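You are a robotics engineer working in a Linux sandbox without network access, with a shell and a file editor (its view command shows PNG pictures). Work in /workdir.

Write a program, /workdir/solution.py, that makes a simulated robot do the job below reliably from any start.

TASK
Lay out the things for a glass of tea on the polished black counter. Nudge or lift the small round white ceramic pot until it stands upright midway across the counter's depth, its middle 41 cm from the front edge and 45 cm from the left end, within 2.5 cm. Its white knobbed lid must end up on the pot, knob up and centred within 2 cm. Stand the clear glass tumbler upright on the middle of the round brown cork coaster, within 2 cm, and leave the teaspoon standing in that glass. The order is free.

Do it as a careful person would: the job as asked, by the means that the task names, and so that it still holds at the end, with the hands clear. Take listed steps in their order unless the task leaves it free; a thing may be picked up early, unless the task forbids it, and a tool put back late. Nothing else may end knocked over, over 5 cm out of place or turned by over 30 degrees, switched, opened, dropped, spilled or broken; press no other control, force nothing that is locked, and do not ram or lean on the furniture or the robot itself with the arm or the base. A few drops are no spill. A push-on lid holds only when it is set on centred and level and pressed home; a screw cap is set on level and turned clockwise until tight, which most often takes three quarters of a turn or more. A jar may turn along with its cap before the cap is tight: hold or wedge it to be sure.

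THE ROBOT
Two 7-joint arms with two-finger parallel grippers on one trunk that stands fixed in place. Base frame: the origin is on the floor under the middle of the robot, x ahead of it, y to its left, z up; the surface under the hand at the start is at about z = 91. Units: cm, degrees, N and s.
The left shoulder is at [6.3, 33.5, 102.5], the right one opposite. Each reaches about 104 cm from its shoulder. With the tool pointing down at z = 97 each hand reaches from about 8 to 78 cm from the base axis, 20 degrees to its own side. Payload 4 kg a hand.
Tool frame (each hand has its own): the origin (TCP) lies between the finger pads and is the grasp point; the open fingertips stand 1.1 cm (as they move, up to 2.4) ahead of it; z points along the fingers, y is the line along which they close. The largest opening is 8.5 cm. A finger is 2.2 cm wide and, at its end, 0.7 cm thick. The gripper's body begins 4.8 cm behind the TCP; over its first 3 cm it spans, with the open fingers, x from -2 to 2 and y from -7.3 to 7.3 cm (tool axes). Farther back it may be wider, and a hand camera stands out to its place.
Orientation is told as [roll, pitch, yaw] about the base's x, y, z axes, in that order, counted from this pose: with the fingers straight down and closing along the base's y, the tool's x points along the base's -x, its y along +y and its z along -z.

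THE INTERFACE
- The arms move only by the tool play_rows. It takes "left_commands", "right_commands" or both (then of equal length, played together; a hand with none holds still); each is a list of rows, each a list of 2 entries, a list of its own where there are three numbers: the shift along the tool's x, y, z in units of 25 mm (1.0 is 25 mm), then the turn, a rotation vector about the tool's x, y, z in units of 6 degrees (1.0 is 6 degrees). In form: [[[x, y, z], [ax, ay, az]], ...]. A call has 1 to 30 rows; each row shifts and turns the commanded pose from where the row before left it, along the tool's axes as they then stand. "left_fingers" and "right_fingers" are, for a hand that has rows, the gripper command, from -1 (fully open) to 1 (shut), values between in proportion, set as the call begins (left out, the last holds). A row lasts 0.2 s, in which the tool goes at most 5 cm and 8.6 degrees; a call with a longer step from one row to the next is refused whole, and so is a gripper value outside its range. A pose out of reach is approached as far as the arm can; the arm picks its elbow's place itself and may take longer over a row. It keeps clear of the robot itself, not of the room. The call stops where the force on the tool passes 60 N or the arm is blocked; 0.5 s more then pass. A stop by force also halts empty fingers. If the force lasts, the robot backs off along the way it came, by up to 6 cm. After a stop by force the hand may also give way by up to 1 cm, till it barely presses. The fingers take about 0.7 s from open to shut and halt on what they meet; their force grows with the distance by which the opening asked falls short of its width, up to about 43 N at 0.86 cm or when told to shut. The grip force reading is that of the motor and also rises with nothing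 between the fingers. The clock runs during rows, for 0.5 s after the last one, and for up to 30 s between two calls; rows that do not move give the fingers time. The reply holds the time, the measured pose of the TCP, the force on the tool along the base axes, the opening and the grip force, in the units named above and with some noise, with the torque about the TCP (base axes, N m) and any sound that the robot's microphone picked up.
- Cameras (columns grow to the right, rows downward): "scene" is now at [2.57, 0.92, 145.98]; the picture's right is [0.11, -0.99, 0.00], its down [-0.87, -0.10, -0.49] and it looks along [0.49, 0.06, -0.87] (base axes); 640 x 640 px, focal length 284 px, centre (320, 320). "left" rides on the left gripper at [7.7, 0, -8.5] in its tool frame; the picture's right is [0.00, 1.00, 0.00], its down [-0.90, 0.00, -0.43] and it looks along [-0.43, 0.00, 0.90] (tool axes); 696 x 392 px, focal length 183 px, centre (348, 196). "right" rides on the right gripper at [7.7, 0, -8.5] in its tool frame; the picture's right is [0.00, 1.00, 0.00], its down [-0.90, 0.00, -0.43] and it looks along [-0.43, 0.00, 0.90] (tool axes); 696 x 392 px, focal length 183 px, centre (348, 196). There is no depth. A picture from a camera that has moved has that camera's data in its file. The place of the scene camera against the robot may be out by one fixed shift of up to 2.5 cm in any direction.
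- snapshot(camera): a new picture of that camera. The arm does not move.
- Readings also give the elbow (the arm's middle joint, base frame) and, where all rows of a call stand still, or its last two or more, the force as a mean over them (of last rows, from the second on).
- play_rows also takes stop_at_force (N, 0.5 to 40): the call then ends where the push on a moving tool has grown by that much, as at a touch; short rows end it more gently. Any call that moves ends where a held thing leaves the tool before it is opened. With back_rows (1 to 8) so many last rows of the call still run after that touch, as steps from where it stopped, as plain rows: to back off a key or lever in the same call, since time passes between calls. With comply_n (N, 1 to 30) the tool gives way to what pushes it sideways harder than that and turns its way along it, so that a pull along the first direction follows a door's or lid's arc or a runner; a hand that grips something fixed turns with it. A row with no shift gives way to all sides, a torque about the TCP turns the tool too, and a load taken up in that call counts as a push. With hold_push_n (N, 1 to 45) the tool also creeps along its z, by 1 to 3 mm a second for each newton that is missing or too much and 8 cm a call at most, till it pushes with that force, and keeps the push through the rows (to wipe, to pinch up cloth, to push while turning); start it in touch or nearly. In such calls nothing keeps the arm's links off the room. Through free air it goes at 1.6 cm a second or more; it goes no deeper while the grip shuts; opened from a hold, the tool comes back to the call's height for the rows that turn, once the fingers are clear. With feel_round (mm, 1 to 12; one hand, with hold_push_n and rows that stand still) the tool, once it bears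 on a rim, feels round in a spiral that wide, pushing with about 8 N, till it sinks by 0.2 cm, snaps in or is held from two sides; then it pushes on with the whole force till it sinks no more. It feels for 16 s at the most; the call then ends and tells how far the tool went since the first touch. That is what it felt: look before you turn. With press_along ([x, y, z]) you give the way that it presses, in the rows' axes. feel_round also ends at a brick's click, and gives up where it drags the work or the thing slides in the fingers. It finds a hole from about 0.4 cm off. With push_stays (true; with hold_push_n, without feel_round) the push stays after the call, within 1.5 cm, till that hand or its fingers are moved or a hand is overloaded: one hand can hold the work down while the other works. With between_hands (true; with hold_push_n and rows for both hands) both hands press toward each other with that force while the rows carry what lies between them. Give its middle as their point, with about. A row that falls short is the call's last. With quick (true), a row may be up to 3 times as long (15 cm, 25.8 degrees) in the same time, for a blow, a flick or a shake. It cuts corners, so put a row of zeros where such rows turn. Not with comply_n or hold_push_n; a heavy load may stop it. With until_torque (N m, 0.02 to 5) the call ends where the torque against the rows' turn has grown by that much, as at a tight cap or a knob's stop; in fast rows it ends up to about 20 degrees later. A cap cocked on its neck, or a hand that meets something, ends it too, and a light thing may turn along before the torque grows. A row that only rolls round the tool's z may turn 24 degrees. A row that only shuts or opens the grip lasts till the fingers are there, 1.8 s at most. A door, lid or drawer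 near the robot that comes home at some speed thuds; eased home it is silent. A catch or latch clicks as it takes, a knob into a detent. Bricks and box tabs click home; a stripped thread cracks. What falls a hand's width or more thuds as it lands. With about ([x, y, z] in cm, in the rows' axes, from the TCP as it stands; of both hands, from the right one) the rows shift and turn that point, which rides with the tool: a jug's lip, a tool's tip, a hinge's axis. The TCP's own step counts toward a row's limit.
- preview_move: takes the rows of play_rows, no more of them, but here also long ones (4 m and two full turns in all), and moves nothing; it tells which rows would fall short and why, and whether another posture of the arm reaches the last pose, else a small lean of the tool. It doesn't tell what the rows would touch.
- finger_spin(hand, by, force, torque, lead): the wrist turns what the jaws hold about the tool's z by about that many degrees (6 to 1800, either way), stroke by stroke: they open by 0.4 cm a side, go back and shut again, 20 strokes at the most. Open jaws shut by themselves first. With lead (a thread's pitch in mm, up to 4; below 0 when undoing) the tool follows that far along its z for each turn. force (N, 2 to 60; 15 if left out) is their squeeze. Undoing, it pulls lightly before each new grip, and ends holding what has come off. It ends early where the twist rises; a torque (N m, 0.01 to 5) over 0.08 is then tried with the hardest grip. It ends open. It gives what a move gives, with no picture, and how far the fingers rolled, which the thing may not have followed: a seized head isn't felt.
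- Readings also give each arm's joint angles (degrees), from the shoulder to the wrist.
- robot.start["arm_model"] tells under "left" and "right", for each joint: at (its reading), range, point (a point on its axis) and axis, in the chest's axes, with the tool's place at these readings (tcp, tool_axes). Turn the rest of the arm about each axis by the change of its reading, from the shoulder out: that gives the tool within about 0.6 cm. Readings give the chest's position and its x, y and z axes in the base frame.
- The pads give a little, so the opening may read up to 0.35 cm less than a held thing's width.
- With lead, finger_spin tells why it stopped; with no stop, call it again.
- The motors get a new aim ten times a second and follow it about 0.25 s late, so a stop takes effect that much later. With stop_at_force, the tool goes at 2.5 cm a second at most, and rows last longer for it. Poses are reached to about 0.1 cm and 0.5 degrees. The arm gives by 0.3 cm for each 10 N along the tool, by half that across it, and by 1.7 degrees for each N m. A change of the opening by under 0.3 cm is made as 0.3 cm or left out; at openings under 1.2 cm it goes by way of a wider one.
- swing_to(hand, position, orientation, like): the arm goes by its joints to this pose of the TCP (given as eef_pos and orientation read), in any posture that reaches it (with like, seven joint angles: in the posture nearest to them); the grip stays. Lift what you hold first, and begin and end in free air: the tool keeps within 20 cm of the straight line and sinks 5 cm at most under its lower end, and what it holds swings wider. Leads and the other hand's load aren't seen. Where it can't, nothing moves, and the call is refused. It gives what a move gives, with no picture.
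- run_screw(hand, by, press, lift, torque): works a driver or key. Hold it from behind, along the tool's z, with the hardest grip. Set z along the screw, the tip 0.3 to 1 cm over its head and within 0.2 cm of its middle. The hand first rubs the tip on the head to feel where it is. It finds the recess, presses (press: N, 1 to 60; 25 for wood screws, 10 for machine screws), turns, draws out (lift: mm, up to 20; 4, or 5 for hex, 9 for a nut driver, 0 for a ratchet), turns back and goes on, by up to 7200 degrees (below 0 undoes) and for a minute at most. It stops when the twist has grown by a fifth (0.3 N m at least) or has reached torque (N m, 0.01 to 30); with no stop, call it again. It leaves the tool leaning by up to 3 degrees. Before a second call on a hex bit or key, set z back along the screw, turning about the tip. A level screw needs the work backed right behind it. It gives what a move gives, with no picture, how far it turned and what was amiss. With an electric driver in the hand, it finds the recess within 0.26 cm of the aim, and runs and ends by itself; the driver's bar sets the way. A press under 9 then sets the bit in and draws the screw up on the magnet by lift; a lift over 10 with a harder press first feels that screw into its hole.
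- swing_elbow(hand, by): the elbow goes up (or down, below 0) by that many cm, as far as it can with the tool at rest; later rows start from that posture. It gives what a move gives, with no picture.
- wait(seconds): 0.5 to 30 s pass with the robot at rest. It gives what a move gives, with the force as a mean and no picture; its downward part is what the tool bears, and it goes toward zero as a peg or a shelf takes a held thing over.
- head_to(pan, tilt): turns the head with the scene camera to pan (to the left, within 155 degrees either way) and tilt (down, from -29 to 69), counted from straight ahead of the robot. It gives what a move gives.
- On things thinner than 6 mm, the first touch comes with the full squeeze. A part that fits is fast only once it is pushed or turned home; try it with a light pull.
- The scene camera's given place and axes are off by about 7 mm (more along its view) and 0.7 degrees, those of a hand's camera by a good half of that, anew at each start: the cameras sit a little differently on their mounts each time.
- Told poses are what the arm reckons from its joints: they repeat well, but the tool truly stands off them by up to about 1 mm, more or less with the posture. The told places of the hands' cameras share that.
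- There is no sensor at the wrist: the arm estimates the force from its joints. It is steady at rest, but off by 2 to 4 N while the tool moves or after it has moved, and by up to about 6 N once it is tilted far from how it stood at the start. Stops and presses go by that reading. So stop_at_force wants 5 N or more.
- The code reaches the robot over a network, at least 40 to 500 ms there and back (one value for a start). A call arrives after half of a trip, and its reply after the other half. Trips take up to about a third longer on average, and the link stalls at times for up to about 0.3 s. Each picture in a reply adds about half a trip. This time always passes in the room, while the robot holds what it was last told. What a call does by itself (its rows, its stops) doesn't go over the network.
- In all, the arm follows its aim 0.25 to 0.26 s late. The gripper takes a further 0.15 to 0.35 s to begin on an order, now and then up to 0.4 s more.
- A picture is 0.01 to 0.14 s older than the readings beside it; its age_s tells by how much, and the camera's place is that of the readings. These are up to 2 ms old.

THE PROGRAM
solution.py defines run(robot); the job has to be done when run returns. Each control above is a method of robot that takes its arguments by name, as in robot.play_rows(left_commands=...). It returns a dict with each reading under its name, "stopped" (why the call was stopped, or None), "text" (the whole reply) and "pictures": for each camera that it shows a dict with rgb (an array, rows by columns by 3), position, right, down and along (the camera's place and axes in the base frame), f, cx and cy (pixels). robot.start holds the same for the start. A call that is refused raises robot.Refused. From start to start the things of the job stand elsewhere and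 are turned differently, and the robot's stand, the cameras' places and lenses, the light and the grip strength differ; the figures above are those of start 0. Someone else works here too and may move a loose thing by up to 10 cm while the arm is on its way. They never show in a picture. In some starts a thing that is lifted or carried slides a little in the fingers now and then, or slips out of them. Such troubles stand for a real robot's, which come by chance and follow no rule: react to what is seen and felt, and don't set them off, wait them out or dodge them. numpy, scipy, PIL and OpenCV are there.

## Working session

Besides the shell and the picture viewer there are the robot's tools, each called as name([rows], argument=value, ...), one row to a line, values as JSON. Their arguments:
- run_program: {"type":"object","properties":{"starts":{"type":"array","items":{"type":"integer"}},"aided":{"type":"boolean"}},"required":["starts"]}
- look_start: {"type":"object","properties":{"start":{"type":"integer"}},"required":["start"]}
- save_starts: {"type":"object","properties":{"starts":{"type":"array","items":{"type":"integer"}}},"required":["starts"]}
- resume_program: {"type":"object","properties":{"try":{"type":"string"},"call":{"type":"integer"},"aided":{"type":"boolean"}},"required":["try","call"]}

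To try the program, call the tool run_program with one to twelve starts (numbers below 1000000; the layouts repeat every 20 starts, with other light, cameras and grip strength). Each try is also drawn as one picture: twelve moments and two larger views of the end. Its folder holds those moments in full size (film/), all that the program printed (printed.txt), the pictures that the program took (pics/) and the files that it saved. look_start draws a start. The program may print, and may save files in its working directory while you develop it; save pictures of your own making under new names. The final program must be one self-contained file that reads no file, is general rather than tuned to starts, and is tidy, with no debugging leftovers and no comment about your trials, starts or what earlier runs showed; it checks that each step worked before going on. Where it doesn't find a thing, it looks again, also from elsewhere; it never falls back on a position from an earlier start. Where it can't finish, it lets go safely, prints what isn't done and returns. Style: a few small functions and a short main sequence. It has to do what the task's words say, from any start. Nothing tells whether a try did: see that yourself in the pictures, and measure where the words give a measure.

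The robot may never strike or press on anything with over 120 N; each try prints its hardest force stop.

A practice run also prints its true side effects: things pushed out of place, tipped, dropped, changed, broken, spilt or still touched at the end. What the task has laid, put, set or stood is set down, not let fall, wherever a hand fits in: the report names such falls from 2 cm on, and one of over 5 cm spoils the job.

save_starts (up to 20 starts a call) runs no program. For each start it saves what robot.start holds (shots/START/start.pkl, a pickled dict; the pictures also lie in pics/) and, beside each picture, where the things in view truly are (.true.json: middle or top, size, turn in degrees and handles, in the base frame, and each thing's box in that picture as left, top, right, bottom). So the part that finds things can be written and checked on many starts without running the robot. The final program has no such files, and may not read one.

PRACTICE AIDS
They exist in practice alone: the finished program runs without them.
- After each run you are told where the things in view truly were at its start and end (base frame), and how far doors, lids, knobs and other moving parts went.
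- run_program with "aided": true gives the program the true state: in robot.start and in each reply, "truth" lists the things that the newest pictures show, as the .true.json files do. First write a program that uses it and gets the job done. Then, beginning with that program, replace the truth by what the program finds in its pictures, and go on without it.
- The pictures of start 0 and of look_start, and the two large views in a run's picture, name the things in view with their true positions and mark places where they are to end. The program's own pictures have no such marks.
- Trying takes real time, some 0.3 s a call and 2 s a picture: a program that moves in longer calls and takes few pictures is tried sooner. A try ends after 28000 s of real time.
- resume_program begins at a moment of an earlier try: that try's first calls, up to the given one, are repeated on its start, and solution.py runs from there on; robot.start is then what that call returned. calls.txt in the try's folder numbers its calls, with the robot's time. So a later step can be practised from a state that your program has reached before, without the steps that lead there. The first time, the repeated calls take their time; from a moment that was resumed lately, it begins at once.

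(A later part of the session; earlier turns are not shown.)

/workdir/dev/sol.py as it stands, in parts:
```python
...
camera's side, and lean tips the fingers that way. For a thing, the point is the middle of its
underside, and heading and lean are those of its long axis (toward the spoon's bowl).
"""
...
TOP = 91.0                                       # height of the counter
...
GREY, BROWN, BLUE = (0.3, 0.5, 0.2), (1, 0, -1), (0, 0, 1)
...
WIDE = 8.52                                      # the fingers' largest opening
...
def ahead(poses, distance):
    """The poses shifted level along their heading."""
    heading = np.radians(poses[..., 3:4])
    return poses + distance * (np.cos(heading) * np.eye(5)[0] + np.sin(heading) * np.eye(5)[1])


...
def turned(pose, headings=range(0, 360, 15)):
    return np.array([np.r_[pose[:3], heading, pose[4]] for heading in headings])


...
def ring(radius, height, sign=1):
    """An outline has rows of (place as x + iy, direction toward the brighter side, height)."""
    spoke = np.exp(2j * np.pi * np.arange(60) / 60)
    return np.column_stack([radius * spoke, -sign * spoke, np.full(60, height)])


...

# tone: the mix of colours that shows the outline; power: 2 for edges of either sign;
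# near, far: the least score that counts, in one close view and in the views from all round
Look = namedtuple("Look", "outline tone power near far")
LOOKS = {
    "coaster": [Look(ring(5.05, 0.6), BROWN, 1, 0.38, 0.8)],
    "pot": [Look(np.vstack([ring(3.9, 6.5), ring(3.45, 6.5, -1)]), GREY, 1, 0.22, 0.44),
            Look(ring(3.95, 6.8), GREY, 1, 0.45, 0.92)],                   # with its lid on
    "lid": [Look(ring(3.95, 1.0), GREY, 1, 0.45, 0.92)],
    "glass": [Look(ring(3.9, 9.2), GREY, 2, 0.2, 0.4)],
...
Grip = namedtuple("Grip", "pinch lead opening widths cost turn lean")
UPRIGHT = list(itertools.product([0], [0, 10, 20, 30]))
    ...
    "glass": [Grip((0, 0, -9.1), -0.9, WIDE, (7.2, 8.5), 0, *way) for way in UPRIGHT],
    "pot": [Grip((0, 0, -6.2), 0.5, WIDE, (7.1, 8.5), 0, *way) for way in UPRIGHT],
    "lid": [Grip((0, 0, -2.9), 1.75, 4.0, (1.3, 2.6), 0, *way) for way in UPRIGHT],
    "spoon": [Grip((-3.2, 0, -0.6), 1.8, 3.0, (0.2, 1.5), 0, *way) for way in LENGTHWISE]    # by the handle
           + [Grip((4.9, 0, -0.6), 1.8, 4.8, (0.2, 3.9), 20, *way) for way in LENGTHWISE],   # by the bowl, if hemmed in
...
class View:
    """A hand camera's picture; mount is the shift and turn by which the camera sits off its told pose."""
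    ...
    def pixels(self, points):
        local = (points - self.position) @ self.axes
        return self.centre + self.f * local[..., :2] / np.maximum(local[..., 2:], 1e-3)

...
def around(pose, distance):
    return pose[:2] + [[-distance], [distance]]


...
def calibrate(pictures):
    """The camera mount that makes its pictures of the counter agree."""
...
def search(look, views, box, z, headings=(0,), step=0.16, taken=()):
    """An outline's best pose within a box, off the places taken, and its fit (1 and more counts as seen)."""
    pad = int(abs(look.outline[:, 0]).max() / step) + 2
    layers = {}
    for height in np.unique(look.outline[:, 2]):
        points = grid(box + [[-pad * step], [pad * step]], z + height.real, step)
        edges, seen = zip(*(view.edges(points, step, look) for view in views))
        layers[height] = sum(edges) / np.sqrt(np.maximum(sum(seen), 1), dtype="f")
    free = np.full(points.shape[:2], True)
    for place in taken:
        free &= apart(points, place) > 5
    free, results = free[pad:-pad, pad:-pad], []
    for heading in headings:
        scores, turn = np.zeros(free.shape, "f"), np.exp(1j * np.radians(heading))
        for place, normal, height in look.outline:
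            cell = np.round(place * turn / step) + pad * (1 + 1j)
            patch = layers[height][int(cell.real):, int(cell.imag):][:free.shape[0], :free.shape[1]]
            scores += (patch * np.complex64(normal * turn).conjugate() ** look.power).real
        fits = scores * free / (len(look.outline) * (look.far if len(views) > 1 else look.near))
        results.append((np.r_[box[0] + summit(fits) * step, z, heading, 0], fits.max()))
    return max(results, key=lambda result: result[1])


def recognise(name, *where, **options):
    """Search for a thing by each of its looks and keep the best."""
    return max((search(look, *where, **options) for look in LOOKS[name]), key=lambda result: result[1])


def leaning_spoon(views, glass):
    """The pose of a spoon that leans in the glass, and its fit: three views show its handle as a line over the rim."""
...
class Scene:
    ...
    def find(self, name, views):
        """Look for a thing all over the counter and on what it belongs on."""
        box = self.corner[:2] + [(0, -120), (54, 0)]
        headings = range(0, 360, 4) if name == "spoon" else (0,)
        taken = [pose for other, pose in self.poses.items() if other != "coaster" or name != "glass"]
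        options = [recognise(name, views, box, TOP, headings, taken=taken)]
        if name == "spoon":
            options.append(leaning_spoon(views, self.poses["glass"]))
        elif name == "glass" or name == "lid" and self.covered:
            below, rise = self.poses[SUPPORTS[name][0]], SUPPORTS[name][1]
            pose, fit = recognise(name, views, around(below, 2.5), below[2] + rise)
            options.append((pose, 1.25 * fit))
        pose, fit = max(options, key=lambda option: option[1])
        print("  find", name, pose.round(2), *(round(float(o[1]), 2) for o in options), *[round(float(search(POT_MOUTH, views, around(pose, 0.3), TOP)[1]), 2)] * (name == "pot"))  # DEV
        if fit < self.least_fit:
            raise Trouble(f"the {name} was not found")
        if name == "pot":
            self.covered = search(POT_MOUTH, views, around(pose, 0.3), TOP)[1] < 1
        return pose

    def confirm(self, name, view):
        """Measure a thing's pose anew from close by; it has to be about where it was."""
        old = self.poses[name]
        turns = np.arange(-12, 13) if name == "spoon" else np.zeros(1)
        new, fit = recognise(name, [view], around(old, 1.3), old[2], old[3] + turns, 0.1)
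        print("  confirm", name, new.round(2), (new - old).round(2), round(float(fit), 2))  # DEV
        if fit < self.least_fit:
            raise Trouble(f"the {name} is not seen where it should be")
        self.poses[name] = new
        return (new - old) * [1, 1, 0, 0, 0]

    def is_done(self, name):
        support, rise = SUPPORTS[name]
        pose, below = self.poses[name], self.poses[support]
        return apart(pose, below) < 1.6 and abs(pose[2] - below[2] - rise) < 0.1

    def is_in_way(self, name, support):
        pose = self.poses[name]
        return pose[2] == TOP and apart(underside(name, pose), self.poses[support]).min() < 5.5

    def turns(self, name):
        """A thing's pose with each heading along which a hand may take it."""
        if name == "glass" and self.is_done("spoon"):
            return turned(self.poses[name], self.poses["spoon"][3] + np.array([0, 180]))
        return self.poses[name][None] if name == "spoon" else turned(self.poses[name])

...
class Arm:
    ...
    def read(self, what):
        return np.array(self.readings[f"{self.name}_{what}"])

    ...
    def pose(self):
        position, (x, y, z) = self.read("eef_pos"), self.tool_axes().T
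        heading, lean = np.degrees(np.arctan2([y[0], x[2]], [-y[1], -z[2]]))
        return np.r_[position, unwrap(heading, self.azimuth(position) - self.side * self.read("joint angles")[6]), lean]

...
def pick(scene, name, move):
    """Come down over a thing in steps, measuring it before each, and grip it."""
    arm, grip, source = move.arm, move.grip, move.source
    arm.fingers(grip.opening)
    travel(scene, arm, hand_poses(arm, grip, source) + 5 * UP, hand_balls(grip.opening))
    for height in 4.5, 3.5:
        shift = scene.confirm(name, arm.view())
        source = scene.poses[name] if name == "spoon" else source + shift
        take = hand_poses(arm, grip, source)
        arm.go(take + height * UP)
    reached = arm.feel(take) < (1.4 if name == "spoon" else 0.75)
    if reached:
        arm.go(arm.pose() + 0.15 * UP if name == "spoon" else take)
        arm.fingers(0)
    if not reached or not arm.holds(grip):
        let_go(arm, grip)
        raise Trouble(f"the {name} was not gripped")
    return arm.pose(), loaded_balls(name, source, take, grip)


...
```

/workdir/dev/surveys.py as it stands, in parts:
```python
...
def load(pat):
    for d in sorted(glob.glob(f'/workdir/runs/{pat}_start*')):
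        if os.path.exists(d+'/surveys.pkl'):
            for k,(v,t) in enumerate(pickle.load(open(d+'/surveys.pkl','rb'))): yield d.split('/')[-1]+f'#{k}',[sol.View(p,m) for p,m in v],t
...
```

View /workdir/pics/sheet.png

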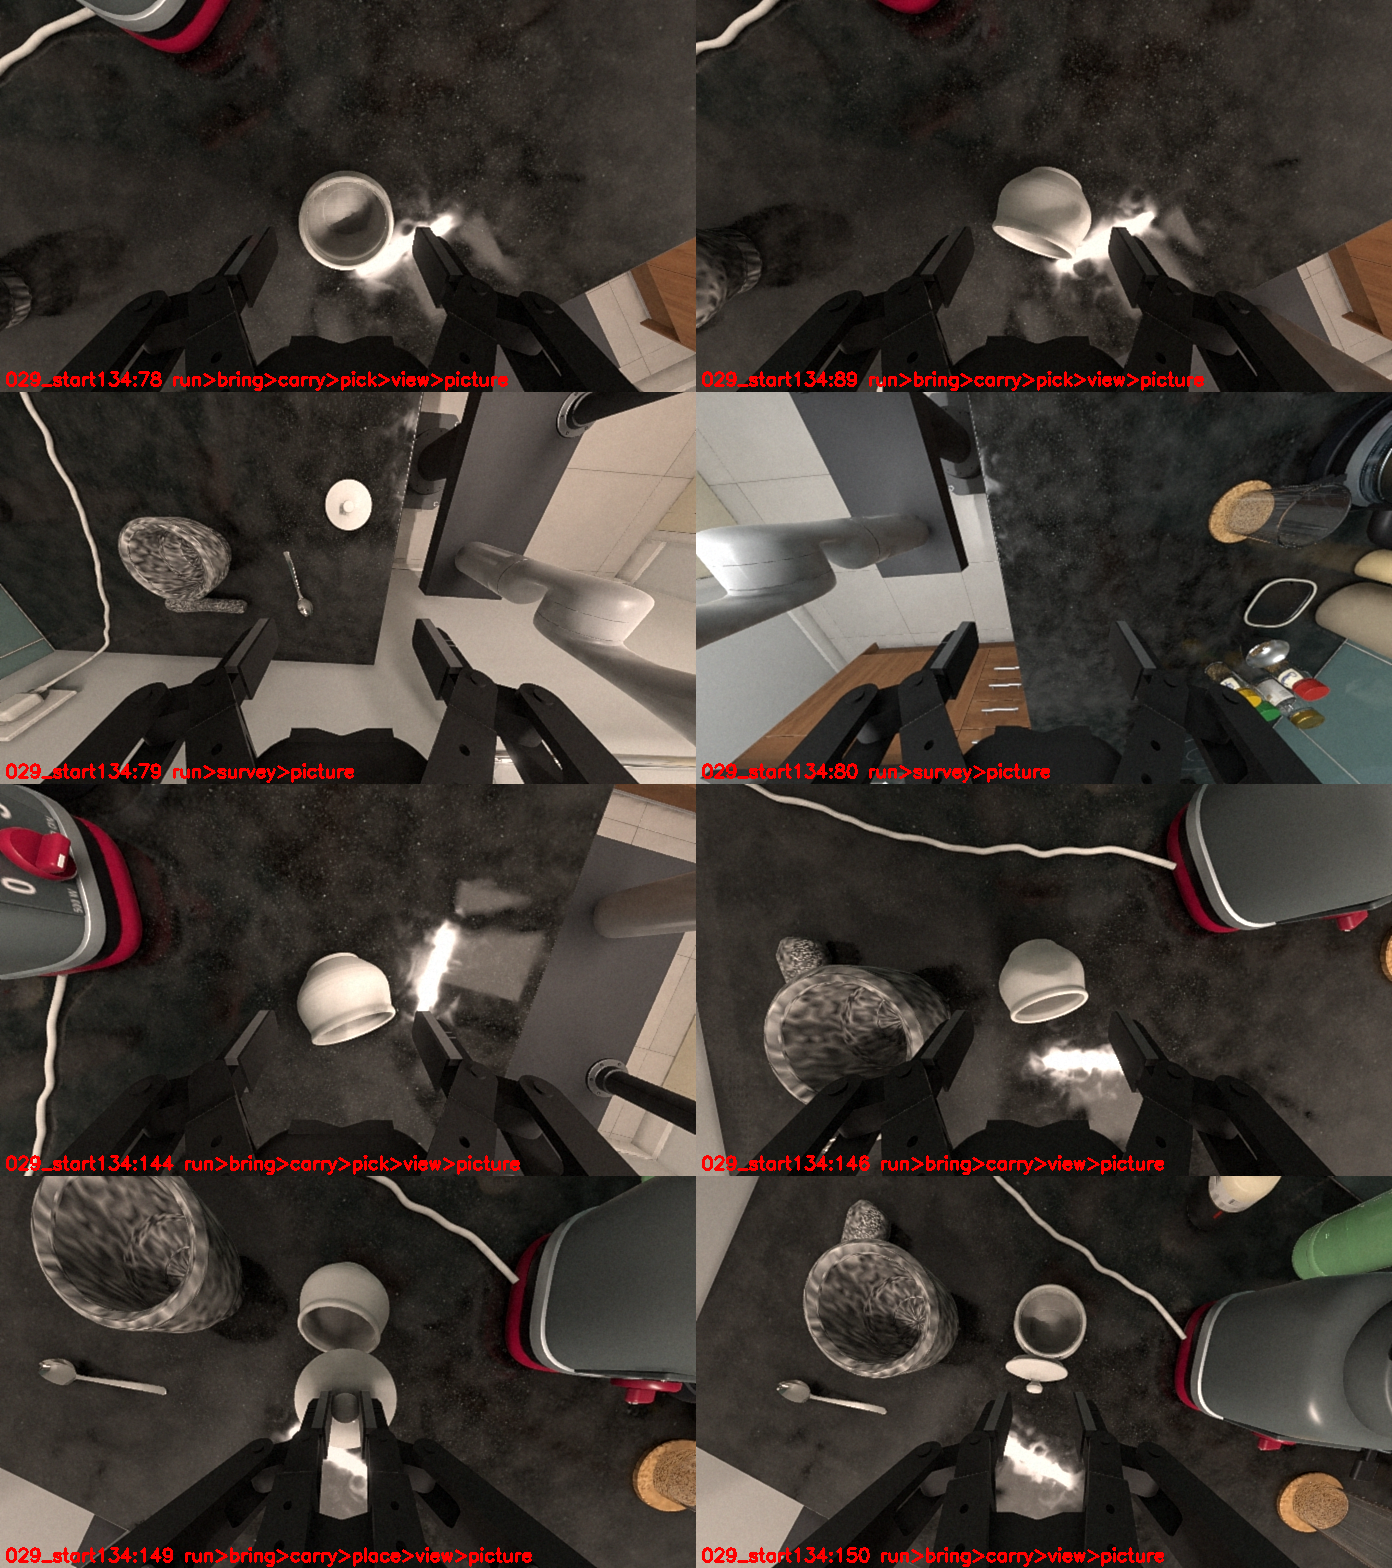

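```bash
cd /workdir && python3 - <<'E'
import glob,re,collections
n=0;C=collections.Counter()
for f in sorted(glob.glob('runs/*/out.txt')):
    n+=1; last=None
    for l in open(f):
        if l.startswith('  plan'): last=l
        if 'held thing left' in l and l.startswith('  ['):
            m=re.match(r'\s+plan (\w+) (\w+) \S+ (\w+) (\(.*?\))',last or '')
            p=re.search(r'p=(\[.*?\])',l).group(1); o=re.search(r' o=(\S+)',l).group(1)
            print(f.split('/')[1], m.groups() if m else last, l.split()[2][-22:], p,o); C[m.group(1) if m else None]+=1
print(n,C)
E
```

```text
009_start32 ('spoon', 'glass', 'left', '(0, 0)') up_load>travel>go>play [44.04, 8.06, 103.95] 0.0
010_start40 ('pot', 'spot', 'left', '(0, 0)') y>place>travel>go>play [47.86, -3.2, 100.69] 2.6
010_start40 ('pot', 'spot', 'left', '(0, 0)') ng>carry>place>go>play [44.38, -6.33, 100.61] 3.96
010_start40 ('pot', 'spot', 'left', '(0, 0)') _load>back_off>go>play [44.41, -6.35, 101.03] 0.0
010_start42 ('spoon', 'glass', 'left', '(180, 25)') ng>carry>place>go>play [46.24, 16.69, 96.82] 0.0
010_start42 ('spoon', 'glass', 'left', '(180, 25)') y>place>travel>go>play [57.1, 0.79, 100.34] 0.0
010_start42 ('spoon', 'glass', 'right', '(180, 15)') ng>carry>place>go>play [56.84, 1.81, 96.59] 0.0
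010_start43 ('pot', 'spot', 'left', '(0, 10)') y>place>travel>go>play [62.61, 7.35, 100.53] 0.0
010_start46 ('spoon', 'glass', 'left', '(180, 25)') y>place>travel>go>play [40.83, -5.62, 100.43] 0.0
012_start51 ('spoon', 'glass', 'left', '(180, 15)') y>place>travel>go>play [40.62, 25.55, 96.47] 0.0
012_start52 ('spoon', 'None', 'left', '(0, -15)') y>place>travel>go>play [44.09, 24.6, 96.24] 0.0
012_start54 ('glass', 'coaster', 'right', '(0, 30)') y>place>travel>go>play [42.92, -13.06, 102.37] 0.32
012_start56 ('spoon', 'glass', 'right', '(180, 15)') y>place>travel>go>play [48.75, -16.65, 99.64] 0.0
012_start56 ('spoon', 'glass', 'right', '(180, 15)') ng>carry>place>go>play [48.46, -14.21, 96.66] 0.0
012_start56 ('spoon', 'glass', 'right', '(180, 15)') _load>back_off>go>play [48.58, -13.98, 97.73] 0.0
012_start57 ('glass', 'coaster', 'right', '(0, 0)') y>place>travel>go>play [49.18, -32.74, 102.86] 3.46
013_start42 ('spoon', 'None', 'right', '(180, 0)') de>carry>place>go>play [45.11, -13.63, 96.78] 0.0
013_start50 ('spoon', 'None', 'right', '(0, -15)') de>carry>place>go>play [41.92, -16.93, 96.65] 0.0
013_start51 ('spoon', 'None', 'right', '(0, 0)') de>carry>place>go>play [39.36, -20.04, 96.76] 0.0
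013_start56 ('spoon', 'None', 'left', '(0, -15)') y>place>travel>go>play [41.94, 10.69, 96.44] 0.0
013_start56 ('spoon', 'None', 'left', '(0, -15)') de>carry>place>go>play [50.9, 13.29, 96.76] 0.0
014_start66 ('spoon', 'glass', 'left', '(180, 15)') ng>carry>place>go>play [36.84, 6.42, 96.69] 0.0
014_start67 ('spoon', 'glass', 'left', '(180, 15)') y>place>travel>go>play [35.89, -10.67, 111.29] 0.0
014_start69 ('pot', 'spot', 'left', '(0, 10)') ng>carry>place>go>play [53.26, 9.38, 100.73] 1.31
014_start69 ('spoon', 'glass', 'left', '(180, 25)') y>place>travel>go>play [41.63, -24.43, 108.16] 0.0
017_start81 ('spoon', 'glass', 'left', '(180, 15)') ry>place>go>play>order [34.93, 38.2, 96.73] 0.0
017_start87 ('spoon', 'glass', 'left', '(180, 15)') e>travel>go>play>order [37.42, -12.19, 111.67] 0.0
017_start94 ('spoon', 'None', 'left', '(180, 0)') e>travel>go>play>order [50.49, 25.47, 96.4] 0.0
017_start94 ('spoon', 'glass', 'right', '(180, 15)') e>travel>go>play>order [56.92, -19.22, 96.76] 0.0
020_start87 ('spoon', 'glass', 'right', '(0, 180, 25)') e>travel>go>play>order [47.49, -22.76, 98.42] 0.0
023_start18 ('glass', 'coaster', 'right', '(0, 0, 0)') e>travel>go>play>order [55.72, -32.29, 102.77] 2.59
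023_start18 ('lid', 'pot', 'left', '(0, 0, 20)') e>travel>go>play>order [50.15, 5.73, 98.71] 0.0
023_start18 ('spoon', 'None', 'left', '(0, 0, 0)') ry>place>go>play>order [37.6, 36.13, 96.57] 0.0
023_start18 ('spoon', 'None', 'left', '(0, 0, 0)') e>travel>go>play>order [37.3, 36.27, 96.55] 0.0
023_start18 ('spoon', 'glass', 'right', '(0, 180, 15)') e>travel>go>play>order [43.1, -11.5, 98.03] 0.0
023_start19 ('lid', 'pot', 'left', '(0, 0, 20)') e>travel>go>play>order [53.9, 8.45, 100.76] 0.0
023_start19 ('spoon', 'glass', 'left', '(0, 180, 25)') e>travel>go>play>order [40.26, 13.75, 96.99] 0.0
023_start19 ('spoon', 'glass', 'right', '(0, 180, 25)') ry>place>go>play>order [39.26, 16.5, 96.66] 0.0
023_start19 ('spoon', 'glass', 'right', '(0, 180, 25)') e>travel>go>play>order [40.65, 7.75, 96.79] 0.0
023_start29 ('glass', 'coaster', 'right', '(0, 0, 0)') ry>place>go>play>order [45.24, -6.1, 102.31] 3.96
025_start108 ('spoon', 'glass', 'left', '(0, 180, 15)') e>travel>go>play>order [33.62, 28.59, 98.21] 0.0
025_start108 ('spoon', 'glass', 'left', '(0, 180, 15)') e>travel>go>play>order [43.19, 3.17, 96.72] 0.0
028_start112 ('pot', 'spot', 'left', '(0, 0, 30)') ry>place>go>play>order [56.29, 1.29, 100.72] 6.71
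028_start112 ('pot', 'spot', 'left', '(0, 0, 30)') pty>fingers>play>order [56.3, 1.29, 100.73] 0.0
028_start112 ('spoon', 'None', 'left', '(0, 0, -15)') e>travel>go>play>order [44.73, 28.17, 96.24] 0.0
028_start113 ('pot', 'spot', 'right', '(0, 0, 30)') e>travel>go>play>order [67.74, 1.01, 100.65] 6.55
028_start117 ('glass', 'coaster', 'right', '(0, 0, 0)') e>travel>go>play>order [54.29, -31.7, 102.92] 1.4
028_start117 ('spoon', 'glass', 'left', '(0, 180, 25)') e>travel>go>play>order [44.57, 0.47, 97.63] 0.0
028_start119 ('spoon', 'glass', 'left', '(0, 180, 25)') e>travel>go>play>order [39.48, 22.38, 98.61] 0.0
028_start119 ('spoon', 'glass', 'left', '(0, 180, 25)') e>travel>go>play>order [48.74, -1.53, 100.7] 0.0
029_start120 ('glass', 'None', 'right', '(0, 0, 0)') ry>place>go>play>order [31.77, -33.22, 102.26] 6.0
029_start120 ('spoon', 'None', 'left', '(0, 0, -15)') ry>place>go>play>order [45.06, 50.06, 96.52] 0.0
029_start122 ('spoon', 'glass', 'left', '(0, 180, 25)') e>travel>go>play>order [57.15, -6.59, 108.23] 0.0
029_start122 ('spoon', 'glass', 'right', '(0, 180, 15)') e>travel>go>play>order [51.1, -23.4, 101.8] 0.0
029_start134 ('pot', 'None', 'right', '(0, 0, 0)') ry>place>go>play>order [56.76, -11.59, 100.68] 6.63
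029_start134 ('spoon', 'None', 'left', '(0, 0, 0)') ry>place>go>play>order [52.77, 34.67, 96.61] 0.0
029_start134 ('glass', 'coaster', 'right', '(0, 0, 30)') e>travel>go>play>order [48.0, -15.89, 102.45] 5.62
029_start134 ('pot', 'spot', 'left', '(0, 0, 20)') e>travel>go>play>order [61.5, -5.27, 100.59] 6.63
029_start137 ('glass', 'None', 'right', '(0, 0, 0)') e>travel>go>play>order [44.41, -22.37, 102.2] 2.74
029_start137 ('spoon', 'glass', 'right', '(0, 180, 25)') e>travel>go>play>order [40.47, -16.99, 100.52] 0.0
029_start137 ('spoon', 'glass', 'right', '(0, 180, 25)') e>travel>go>play>order [42.1, -13.42, 98.49] 0.0
91 Counter({'spoon': 41, 'pot': 10, 'glass': 8, 'lid': 2})
```

```bash
cd /workdir && cat dev/surveys.py dev/t_scenes.py dev/t_close.py dev/scatter.py mk.sh; grep -n "48[4-9]\.\|49[0-3]\." runs/029_start134/calls.txt
```

```text
"""Cache all logged surveys as (name, [(picture, mount)], truth)."""
import sys,glob,pickle,os,numpy as np
sys.path.insert(0,'/workdir/dev'); import sol
from multiprocessing import Pool
def one(d):
    out=d+'/surveys.pkl'
    if os.path.exists(out) or not os.path.exists(d+'/log.pkl'): return
    L=pickle.load(open(d+'/log.pkl','rb')); S=[]; cur=[]
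    n=int(sys.argv[2])
    for e in L+[dict(tag='')]:
        if 'survey' in e['tag'] and len(cur)<n: cur.append(e); continue
        if len(cur)==n: S.append(cur)
        cur=[e] if 'survey' in e['tag'] else []
    res=[]
    for s in S[:3]+S[3:][-2:]:
        v=[]
        for h in('left','right'):
            P=[e['pic'] for e in s if e['cam']==h]; m=sol.calibrate(P); v+=[(p,m) for p in P]
        res.append((v,s[-1]['truth']))
    pickle.dump(res,open(out,'wb'))
def load(pat):
    for d in sorted(glob.glob(f'/workdir/runs/{pat}_start*')):
        if os.path.exists(d+'/surveys.pkl'):
            for k,(v,t) in enumerate(pickle.load(open(d+'/surveys.pkl','rb'))): yield d.split('/')[-1]+f'#{k}',[sol.View(p,m) for p,m in v],t
if __name__=='__main__':
    with Pool(2) as p: p.map(one,glob.glob(f'/workdir/runs/{sys.argv[1]}_start*'))
"""Build Scenes from all logged surveys, compare with the truth, keep the first of each run."""
import sys,io,contextlib,pickle; sys.path.insert(0,'/workdir/dev')
import surveys,sol; from sol import *
NAME={'pot':'sugar bowl','lid':'sugar bowl lid','glass':'tumbler','coaster':'coaster','spoon':'teaspoon'}
keep={}
for name,views,t in surveys.load(sys.argv[1]):
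    out=io.StringIO()
    try:
        with contextlib.redirect_stdout(out): sc=Scene(views,0)
    except Trouble as e: print(name,e,out.getvalue().splitlines()[-1:]); continue
    fits=[max(map(float,l.split(']')[-1].split()[:2])) for l in out.getvalue().splitlines()]
    print(name,fits,out.getvalue().splitlines()[-1].split(']')[-1],[round(float(apart(sc.poses[n],np.array(t[NAME[n]]['centre']))),1) for n in LOOKS],''.join(n[0] for n in GRIPS if sc.is_done(n)),t['teaspoon']['centre'][2],flush=True)
    if name.endswith('#0'): keep[int(name.split('start')[1][:-2])%20]=(sc.__dict__,t)
pickle.dump(keep,open(f'dev/scenes{sys.argv[1]}.pkl','wb'))
import sys,glob,pickle; sys.path.insert(0,'/workdir/dev')
import surveys, sol, numpy as np
from sol import *
import os
if not os.path.exists('dev/close.pkl'):
  out=[]
  for d in sorted(glob.glob('runs/01[023]_start*')):
    L=pickle.load(open(d+'/log.pkl','rb')); n=8 if '010' in d else 10
    S=[e for e in L if 'survey' in e['tag']][:n]; M={h:calibrate([e['pic'] for e in S if e['cam']==h]) for h in('left','right')}
    txt=open(d+'/out.txt').read().splitlines()
    for i,l in enumerate(txt[:-1]):
        if l.startswith('  pic') and txt[i+1].startswith('  confirm'):
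            k=int(l.split()[1]); out.append((d[5:]+':%d'%k,txt[i+1].split()[1],L[k]['tag'],L[k]['pic'],M[L[k]['cam']],L[k]['truth']))
  pickle.dump(out,open('dev/close.pkl','wb'))
D=pickle.load(open('dev/close.pkl','rb'))
NAME={'pot':'sugar bowl','lid':'sugar bowl lid','glass':'tumbler','coaster':'coaster','spoon':'teaspoon'}
H={'pot':3.2,'lid':1.8,'glass':4.6,'coaster':.3,'spoon':.8}
rng=np.random.default_rng(0)
for name in sys.argv[1:]:
  for step in(0.1,):
    pos=[];neg=[]
    for tag,n,t,p,m,T in D:
        if n!=name or name=='glass' and 'place' in t and '010' in tag: continue
        t=T[NAME[n]]; c=np.r_[t['centre'][:2],t['centre'][2]-H[n],t['yaw'] if n=='spoon' else 0,0]; v=View(p,m)
        turns=np.arange(-4,5)*3 if n=='spoon' else np.zeros(1)
        new,fit=recognise(n,[v],around(c+np.r_[rng.normal(size=2)*.2,0,0,0],1.3),c[2],c[3]+turns,step); pos.append((round(float(fit),2),round(float(apart(new,c)),2),tag))
        for k in range(4):
            a=rng.uniform(0,6.28); e=c+np.r_[np.cos(a),np.sin(a),0,0,0]*rng.uniform(3,8)
            new,fit=recognise(n,[v],around(e,1.3),c[2],c[3]+turns,step)
            neg.append(round(float(fit),2))
    print(name,step,len(pos),[p[0] for p in sorted(pos)[:6]],np.median([p[0] for p in pos]),'err',sorted((p[1],p[2]) for p in pos)[-2:],'false',sorted(neg)[-3:],np.mean(np.array(neg)>1).round(3))

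# ---- scatter the things first ----
_real = _run
def _run(robot):
    rng = np.random.default_rng(int(abs(robot.start['left_eef_pos'][0] * 1000 + robot.start['right_eef_pos'][1] * 77)))
    RANGE = {'glass': ((5, 32), (45, 100)), 'pot': ((6, 40), (34, 75)), 'lid': ((5, 34), (20, 62)), 'spoon': ((5, 32), (9, 30))}
    arms, scene, todo = [Arm(robot, "left"), Arm(robot, "right")], None, list(RANGE)
    for _ in range(4):
        try:
            scene = survey(arms, scene, 0)
            C = grid(AREA, TOP, 1.0)[scene.clutter > 0]
            for n in list(todo):
                todo.remove(n); a, b = RANGE[n]; best = None
                for k in range(400):
                    p = np.r_[scene.corner[:2] + [rng.uniform(*a), -rng.uniform(*b)], TOP, rng.uniform(0, 360), 0]; u = underside(n, p)
                    if min(apart(p, scene.poses[o]) for o in LOOKS if o != n) < 10.5 or scene.from_edges(u).min() < 1: continue
                    if min(apart(u[:, None], underside(o, scene.poses[o])).min() for o in LOOKS if o != n) < 2.5: continue
                    if apart(u[:, None], C).min() < 2: continue
                    move = plan(scene, arms, n, p[None] if n == 'spoon' else turned(p))
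                    if move and move.grip.cost == 0 and (best is None or move.cost > best.cost): best = move
                    if move and rng.random() < 0.3 and best: break
                if best:
                    carry(scene, arms, n, best); print("scattered", n, scene.from_edges(scene.poses[n][:3]).round(), round(scene.poses[n][3]), round(best.cost))
            for arm in arms: park(scene, arm)
            break
        except Trouble as e: print("scatter trouble", e)
    robot.start = dict(robot.last); print("real run")
    _real(robot)
#!/bin/sh
if [ "$1" = final ]; then grep -v '# DEV$' dev/sol.py > solution.py; else cat dev/sol.py dev/wrap.py > solution.py; fi
236:236 485.5 s play_rows
237:237 486.9 s play_rows
238:238 489.4 s play_rows
239:239 491.2 s play_rows
```

```bash
cd /workdir && cp dev/sol.py dev/sol_029.py && cat > dev/t_fallen.py <<'E'
import sys,pickle,os,glob; sys.path.insert(0,'/workdir/dev')
import sol, surveys; from sol import *
def tip(outline, lean=60):
    place, normal, height = outline.T
    upright = (place.real + 1j * height.real) * np.exp(1j * np.radians(lean))
    normal = normal.real / np.cos(np.radians(lean)) + 1j * normal.imag
    return np.column_stack([upright.real + 1j * place.imag, normal / abs(normal), np.round(upright.imag / 0.5) * 0.5])
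belly = ring(4.35, 1.6) + [-2.8, 0, 0]
O = {
 'rim+in+belly': np.vstack([tip(ring(3.9, 6.4)), tip(ring(3.45, 6.5, -1)), np.roll(belly, 17, 0)[:35]]),
 'lowrim+in+belly': np.vstack([tip(ring(3.9, 6.4))[12:49], tip(ring(3.45, 6.5, -1)), np.roll(belly, 17, 0)[:35]]),
 'lowrim+belly': np.vstack([tip(ring(3.9, 6.4))[12:49], np.roll(belly, 17, 0)[:35]]),
 'rim+in': np.vstack([tip(ring(3.9, 6.4)), tip(ring(3.45, 6.5, -1))]),
}
if __name__=='__main__':
  L=pickle.load(open('runs/029_start134/log.pkl','rb'))
  if not os.path.exists('dev/m134.pkl'):
    M={}
    for a in (79,90,101,134):
        S=L[a:a+10]; M[a]={h:calibrate([e['pic'] for e in S if e['cam']==h]) for h in('left','right')}
    pickle.dump(M,open('dev/m134.pkl','wb'))
  M=pickle.load(open('dev/m134.pkl','rb'))
  for k,o in O.items():
    look=Look(o,GREY,1,1,1); print(k)
    for a in M:
        V=[View(e['pic'],M[a][e['cam']]) for e in L[a:a+10]]
        p,f=search(look,V,around(np.array([55.6,-6.5]),6),TOP+2.5,range(0,360,6)); print('  far',ahead(p,-2.8).round(1),round(float(f),2))
    for i in (89,100,111,144,145,146,149):
        c=np.array(L[i]['truth']['sugar bowl']['centre'])
        p,f=search(look,[View(L[i]['pic'],M[134]['left'])],around(c,5),TOP+2.5,range(0,360,3),0.1); print('  near',i,(ahead(p,-2.8)-np.r_[c,0,0]).round(1),round(float(f),2))
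  # draw
  ims=[]
  for i in (89,144,146,149):
    v=View(L[i]['pic'],M[134]['left']); c=np.array(L[i]['truth']['sugar bowl']['centre']); o=O['rim+in+belly']
    p,f=search(Look(o,GREY,1,1,1),[v],around(c,5),TOP+2.5,range(0,360,3),0.1)
    q=o[:,0]*np.exp(1j*np.radians(p[3])); px=v.pixels(p[:3]+np.c_[q.real,q.imag,o[:,2].real]); m=v.pixels(c).astype(int)
    im=cv2.resize(np.ascontiguousarray(v.rgb[m[1]-70:m[1]+70,m[0]-70:m[0]+70,::-1]),None,fx=3,fy=3,interpolation=cv2.INTER_CUBIC)
    for u in (px-m+70)*3+1: cv2.circle(im,tuple(u.astype(int)),1,(0,0,255),-1)
    ims.append(im)
  cv2.imwrite('pics/fallen.png',np.vstack([np.hstack(ims[:2]),np.hstack(ims[2:])]))
E
python3 dev/t_fallen.py
```

```text
rim+in+belly
  far [ 55.6  -6.7  93.5 306.    0. ] 0.83
  far [ 55.6  -6.7  93.5 306.    0. ] 0.85
  far [ 55.6  -6.7  93.5 306.    0. ] 0.86
  far [ 55.6  -6.7  93.5 306.    0. ] 0.79
  near 89 [-2.00e-01 -0.00e+00 -1.60e+00  3.09e+02  0.00e+00] 0.21
  near 100 [-1.00e-01  1.00e-01 -1.60e+00  3.09e+02  0.00e+00] 0.19
  near 111 [-2.00e-01  0.00e+00 -1.60e+00  3.09e+02  0.00e+00] 0.21
  near 144 [ -0.    0.   -1.6 309.    0. ] 0.28
  near 145 [  0.    0.   -1.6 309.    0. ] 0.21
  near 146 [ 0.   0.  -1.6 18.   0. ] 0.39
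  near 149 [ 0.   0.1 -1.6 18.   0. ] 0.45
lowrim+in+belly
  far [ 55.5  -6.6  93.5 306.    0. ] 0.94
  far [ 55.5  -6.6  93.5 306.    0. ] 0.94
  far [ 55.5  -6.6  93.5 306.    0. ] 0.97
  far [ 55.5  -6.6  93.5 306.    0. ] 0.91
  near 89 [-6.7 -3.4 -1.6 42.   0. ] 0.2
  near 100 [ -0.9   0.8  -1.6 309.    0. ] 0.19
  near 111 [ -6.2  -2.3  -1.6 354.    0. ] 0.19
  near 144 [-1.00e-01  0.00e+00 -1.60e+00  3.09e+02  0.00e+00] 0.29
  near 145 [ -0.9   0.7  -1.6 294.    0. ] 0.21
  near 146 [-0.   0.  -1.6 18.   0. ] 0.36
  near 149 [ 0.   0.1 -1.6 18.   0. ] 0.44
lowrim+belly
  far [ 55.4  -6.4  93.5 306.    0. ] 1.3
  far [ 55.4  -6.4  93.5 306.    0. ] 1.34
  far [ 55.4  -6.4  93.5 306.    0. ] 1.39
  far [ 55.4  -6.4  93.5 306.    0. ] 1.33
  near 89 [-2.00e-01  2.00e-01 -1.60e+00  3.06e+02  0.00e+00] 0.47
  near 100 [-2.00e-01  2.00e-01 -1.60e+00  3.06e+02  0.00e+00] 0.48
  near 111 [-2.00e-01  2.00e-01 -1.60e+00  3.06e+02  0.00e+00] 0.46
  near 144 [-1.00e-01  2.00e-01 -1.60e+00  3.06e+02  0.00e+00] 0.58
  near 145 [-2.00e-01  2.00e-01 -1.60e+00  3.06e+02  0.00e+00] 0.58
  near 146 [-0.2 -0.  -1.6 18.   0. ] 0.65
  near 149 [ 0.   0.4 -1.6 27.   0. ] 0.46
rim+in
  far [ 55.6  -6.7  93.5 306.    0. ] 0.76
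  far [ 55.6  -6.7  93.5 306.    0. ] 0.76
  far [ 55.6  -6.7  93.5 306.    0. ] 0.76
  far [ 55.5  -6.7  93.5 306.    0. ] 0.7
  near 89 [ -2.5   1.2  -1.6 153.    0. ] 0.16
  near 100 [ -1.8   2.3  -1.6 129.    0. ] 0.18
  near 111 [ -2.5   1.2  -1.6 153.    0. ] 0.16
  near 144 [  0.   -0.   -1.6 309.    0. ] 0.2
  near 145 [-1.4 -3.5 -1.6  9.   0. ] 0.17
  near 146 [ 0.   0.  -1.6 18.   0. ] 0.34
  near 149 [ 0.   0.1 -1.6 18.   0. ] 0.44
```

View /workdir/pics/fallen.png

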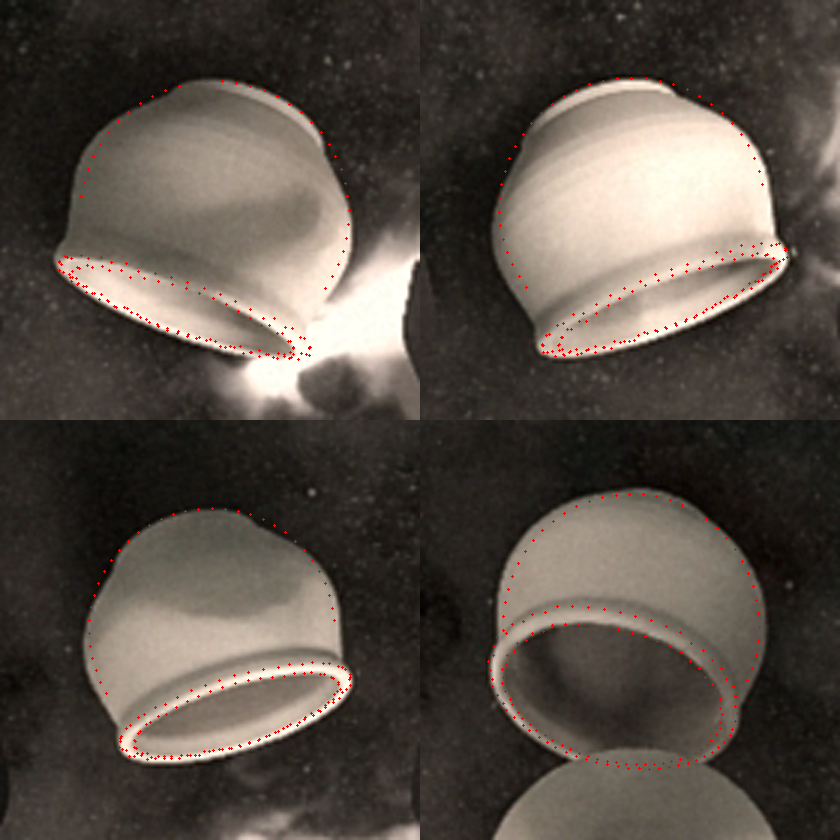

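```bash
cd /workdir && ls runs/*/surveys.pkl | wc -l; python3 dev/surveys.py 028 10; cat > dev/t_fallen2.py <<'E'
import sys; sys.path.insert(0,'/workdir/dev')
from t_fallen import *
import collections
R=collections.defaultdict(list)
for name,views,t in surveys.load(sys.argv[1]):
    c=np.array(t['sugar bowl']['centre']); cov=t['sugar bowl lid']['centre'][2]>97
    box=np.array([(33.,-60),(88,58)])
    row=[recognise('pot',views,around(c,1.5),TOP)[1]]
    for k in ('rim+in+belly','lowrim+belly'):
        p,f=search(Look(O[k],GREY,1,1,1),views,around(c,5),TOP+2.5,range(0,360,10)); row.append(f)
    R[cov].append(row)
for cov,r in R.items():
    r=np.array(r); print(cov,len(r),'min',r.min(0).round(2),'max',r.max(0).round(2),'max ratio',(r[:,1:]/r[:,:1]).max(0).round(2))
E
time python3 dev/t_fallen2.py '02[38]'
```

```text
41
False 16 min [2.03 0.32 0.88] max [3.11 0.42 1.17] max ratio [0.16 0.49]
True 14 min [1.26 0.29 0.9 ] max [1.74 0.42 1.21] max ratio [0.26 0.75]
real	0m27.009s
user	0m26.964s
sys	0m0.228s
```

```bash
cd /workdir && python3 - <<'E'
s=open('dev/sol.py').read()
def rep(a,b):
    global s
    assert s.count(a)==1,(a,s.count(a)); s=s.replace(a,b)
rep('''underside, and heading and lean are those of its long axis (toward the spoon's bowl).''',
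    '''underside, and heading and lean are those of its long axis (toward the spoon's bowl or a fallen pot's foot).''')
rep('''# tone: the mix of colours''','''def fallen_outline(rim):
    """The outline of the pot's rim and belly when it lies on its side, leaning by 60 degrees."""
    place, normal, _ = rim.T
    normal, height = normal + normal.real, np.round(3.25 + 0.87 * place.real)
    tilted = np.column_stack([place - place.real / 2 - 5.6, normal / abs(normal), height])
    return np.vstack([tilted, np.roll(ring(4.35, 1.6), 17, 0)[:35] - [2.8, 0, 0]])


# tone: the mix of colours''')
rep('''Look = namedtuple("Look", "outline tone power near far")
LOOKS = {
    "coaster": [Look(ring(5.05, 0.6), BROWN, 1, 0.38, 0.8)],
    "pot": [Look(np.vstack([ring(3.9, 6.5), ring(3.45, 6.5, -1)]), GREY, 1, 0.22, 0.44),
            Look(ring(3.95, 6.8), GREY, 1, 0.45, 0.92)],                   # with its lid on
''','''Look = namedtuple("Look", "outline tone power near far lean", defaults=[0])
OPEN_POT = Look(np.vstack([ring(3.9, 6.5), ring(3.45, 6.5, -1)]), GREY, 1, 0.22, 0.44)
COVERED_POT = Look(ring(3.95, 6.8), GREY, 1, 0.45, 0.92)
FALLEN_POT = Look(fallen_outline(OPEN_POT.outline), GREY, 1, 0.16, 0.5, lean=60)
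LOOKS = {
    "coaster": [Look(ring(5.05, 0.6), BROWN, 1, 0.38, 0.8)],
    "pot": [OPEN_POT, COVERED_POT],
''')
rep('''    "pot": [Grip((0, 0, -6.2), 0.5, WIDE, (7.1, 8.5), 0, *way) for way in UPRIGHT],
''','''    "pot": [Grip((0, 0, -6.2), 0.5, WIDE, (7.1, 8.5), 0, *way) for way in UPRIGHT]
         + [Grip((0, 0, -6.2), 0.5, WIDE, (7.1, 8.5), 20, turn, -30) for turn in (0, 180)],  # to stand it up
''')
rep("z, heading, 0], fits.max()))","z, heading, look.lean], fits.max()))")
rep('''def recognise(name, *where, **options):
    """Search for a thing by each of its looks and keep the best."""
    return max((search(look, *where, **options) for look in LOOKS[name]), key=lambda result: result[1])''',
'''def recognise(looks, *where, **options):
    """Search for a thing by each of its looks and keep the best."""
    return max((search(look, *where, **options) for look in looks), key=lambda result: result[1])''')
rep('''        options = [recognise(name, views, box, TOP, headings, taken=taken)]
        if name == "spoon":
            options.append(leaning_spoon(views, self.poses["glass"]))
''','''        options = [recognise(LOOKS[name], views, box, TOP, headings, taken=taken)]
        if name == "spoon":
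            options.append(leaning_spoon(views, self.poses["glass"]))
        elif name == "pot":
            options.append(search(FALLEN_POT, views, box, TOP + 2.5, range(0, 360, 10), 0.2))
''')
rep("recognise(name, views, around(below, 2.5)","recognise(LOOKS[name], views, around(below, 2.5)")
rep('''        if name == "pot":
            self.covered = search''','''        if name == "pot" and not pose[4]:
            self.covered = search''')
rep('''        old = self.poses[name]
        turns = np.arange(-12, 13) if name == "spoon" else np.zeros(1)
        new, fit = recognise(name, [view],''','''        old, looks = self.poses[name], LOOKS[name]
        if name == "pot":
            looks = [FALLEN_POT if old[4] else COVERED_POT if self.covered else OPEN_POT]
        turns = np.zeros(1) if self.is_round(name) else np.arange(-12, 13)
        new, fit = recognise(looks, [view],''')
rep('''    def is_done(self, name):''','''    def is_round(self, name):
        return name != "spoon" and not self.poses[name][4]

    def is_done(self, name):''')
rep('''        return self.poses[name][None] if name == "spoon" else turned(self.poses[name])''','''        return turned(self.poses[name]) if self.is_round(name) else self.poses[name][None]''')
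rep('''        source = scene.poses[name] if name == "spoon" else source + shift''','''        source = source + shift if scene.is_round(name) else scene.poses[name]''')
rep("return pose[2] == TOP and apart","return pose[2] < TOP + 3 and apart")
open('dev/sol.py','w').write(s)
E
grep -n "is_in_way" -A3 dev/sol.py | head -20
```

```text
353:    def is_in_way(self, name, support):
354-        pose = self.poses[name]
355-        return pose[2] < TOP + 3 and apart(underside(name, pose), self.poses[support]).min() < 5.5
356-
--
708:        if other not in (name, support) and scene.is_in_way(other, support):
709-            set_aside(scene, arms, other)
710-    targets = turned(scene.poses[support] + rise * UP)
711-    if name == "spoon":
```

```bash
cd /workdir && sed -i 's/return pose\[2\] < TOP + 3 and apart/return pose[2] == TOP and apart/' dev/sol.py && sed -i 's/recognise(n,/recognise(LOOKS[n],/g' dev/t_close.py && ./mk.sh && python3 -c "import solution" && echo ok
```

```text
ok
```

resume_program(try="029_start134", call=239, aided=true)

```text
start 134: the program ran to its end; ended at 1199 s after 337 calls; force stops 0; side effects: none; picture: runs/030_start134/film.png
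truly, at the start (base frame, cm): sugar bowl middle [56.7, -11.6, 94.2], turned 28.0 degrees; granite counter top [72.0, -35.0, 91.0], turned -90.0 degrees; sugar bowl lid middle [37.6, 26.8, 92.8], turned 125.0 degrees; tumbler middle [36.9, -5.4, 95.6], turned -46.0 degrees; coaster middle [77.4, -33.1, 91.3], turned -11.0 degrees; teaspoon middle [51.8, 37.6, 91.8], turned 107.0 degrees; glass top [36.9, -5.4, 92.2], turned -46.0 degrees; mortar middle [69.0, 30.8, 95.5], turned -90.0 degrees; top drawer middle [57.2, 29.0, 77.9], slid to 0.0 (shut 0.0, open 47.5); pestle middle [71.0, 42.3, 92.9], turned -2.0 degrees
truly, at the end (base frame, cm): sugar bowl middle [74.4, 14.7, 94.2], turned -57.0 degrees; granite counter top [72.0, -35.0, 91.0], turned -90.0 degrees; sugar bowl lid middle [74.4, 14.8, 98.6], turned 155.0 degrees; tumbler middle [77.7, -33.0, 96.2], turned -87.0 degrees; coaster middle [77.4, -33.1, 91.3], turned -11.0 degrees; glass top [77.7, -33.0, 92.8], turned -87.0 degrees; mortar middle [69.0, 30.8, 95.5], turned -90.0 degrees; top drawer middle [57.2, 29.0, 77.9], slid to 0.0 (shut 0.0, open 47.5); pestle middle [71.0, 42.3, 92.9], turned -2.0 degrees
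truly, parts that move: top drawer slides from 0 (shut) to 475 (open) mm: 0 at the start, 0 to 0 on the way, 0 at the end; grinder dial turns from 0 (shut) to 144 (open) degrees: 0 at the start, 0 to 0 on the way, 0 at the end; kettle switch turns from 0 (shut) to 14 (open) degrees: 0 at the start, 0 to 0 on the way, 0 at the end; kettle lid turns from 0 (shut) to 82 (open) degrees: -0 at the start, -0 to -0 on the way, -0 at the end; second drawer slides from 0 (shut) to 475 (open) mm: 0 at the start, 0 to 0 on the way, 0 at the end; third drawer slides from 0 (shut) to 475 (open) mm: 0 at the start, 0 to 0 on the way, 0 at the end; timer dial turns from 0 (shut) to 355 (open) degrees: 0 at the start, 0 to 0 on the way, 0 at the end; left counter cupboard door turns from 0 (shut) to 108 (open) degrees: 0 at the start, 0 to 0 on the way, 0 at the end
Looking again: stopped in row 4 (left hand): the held thing left the tool; the commanded pose is now the measured one
Looking again: stopped in row 17 (right hand): the held thing left the tool; the commanded pose is now the measured one
Looking again: stopped in row 16 (right hand): the held thing left the tool; the commanded pose is now the measured one
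Looking again: stopped in row 11 (right hand): the held thing left the tool; the commanded pose is now the measured one
Looking again: the spoon was not found
Looking again: the spoon was not found
All is laid out.
```

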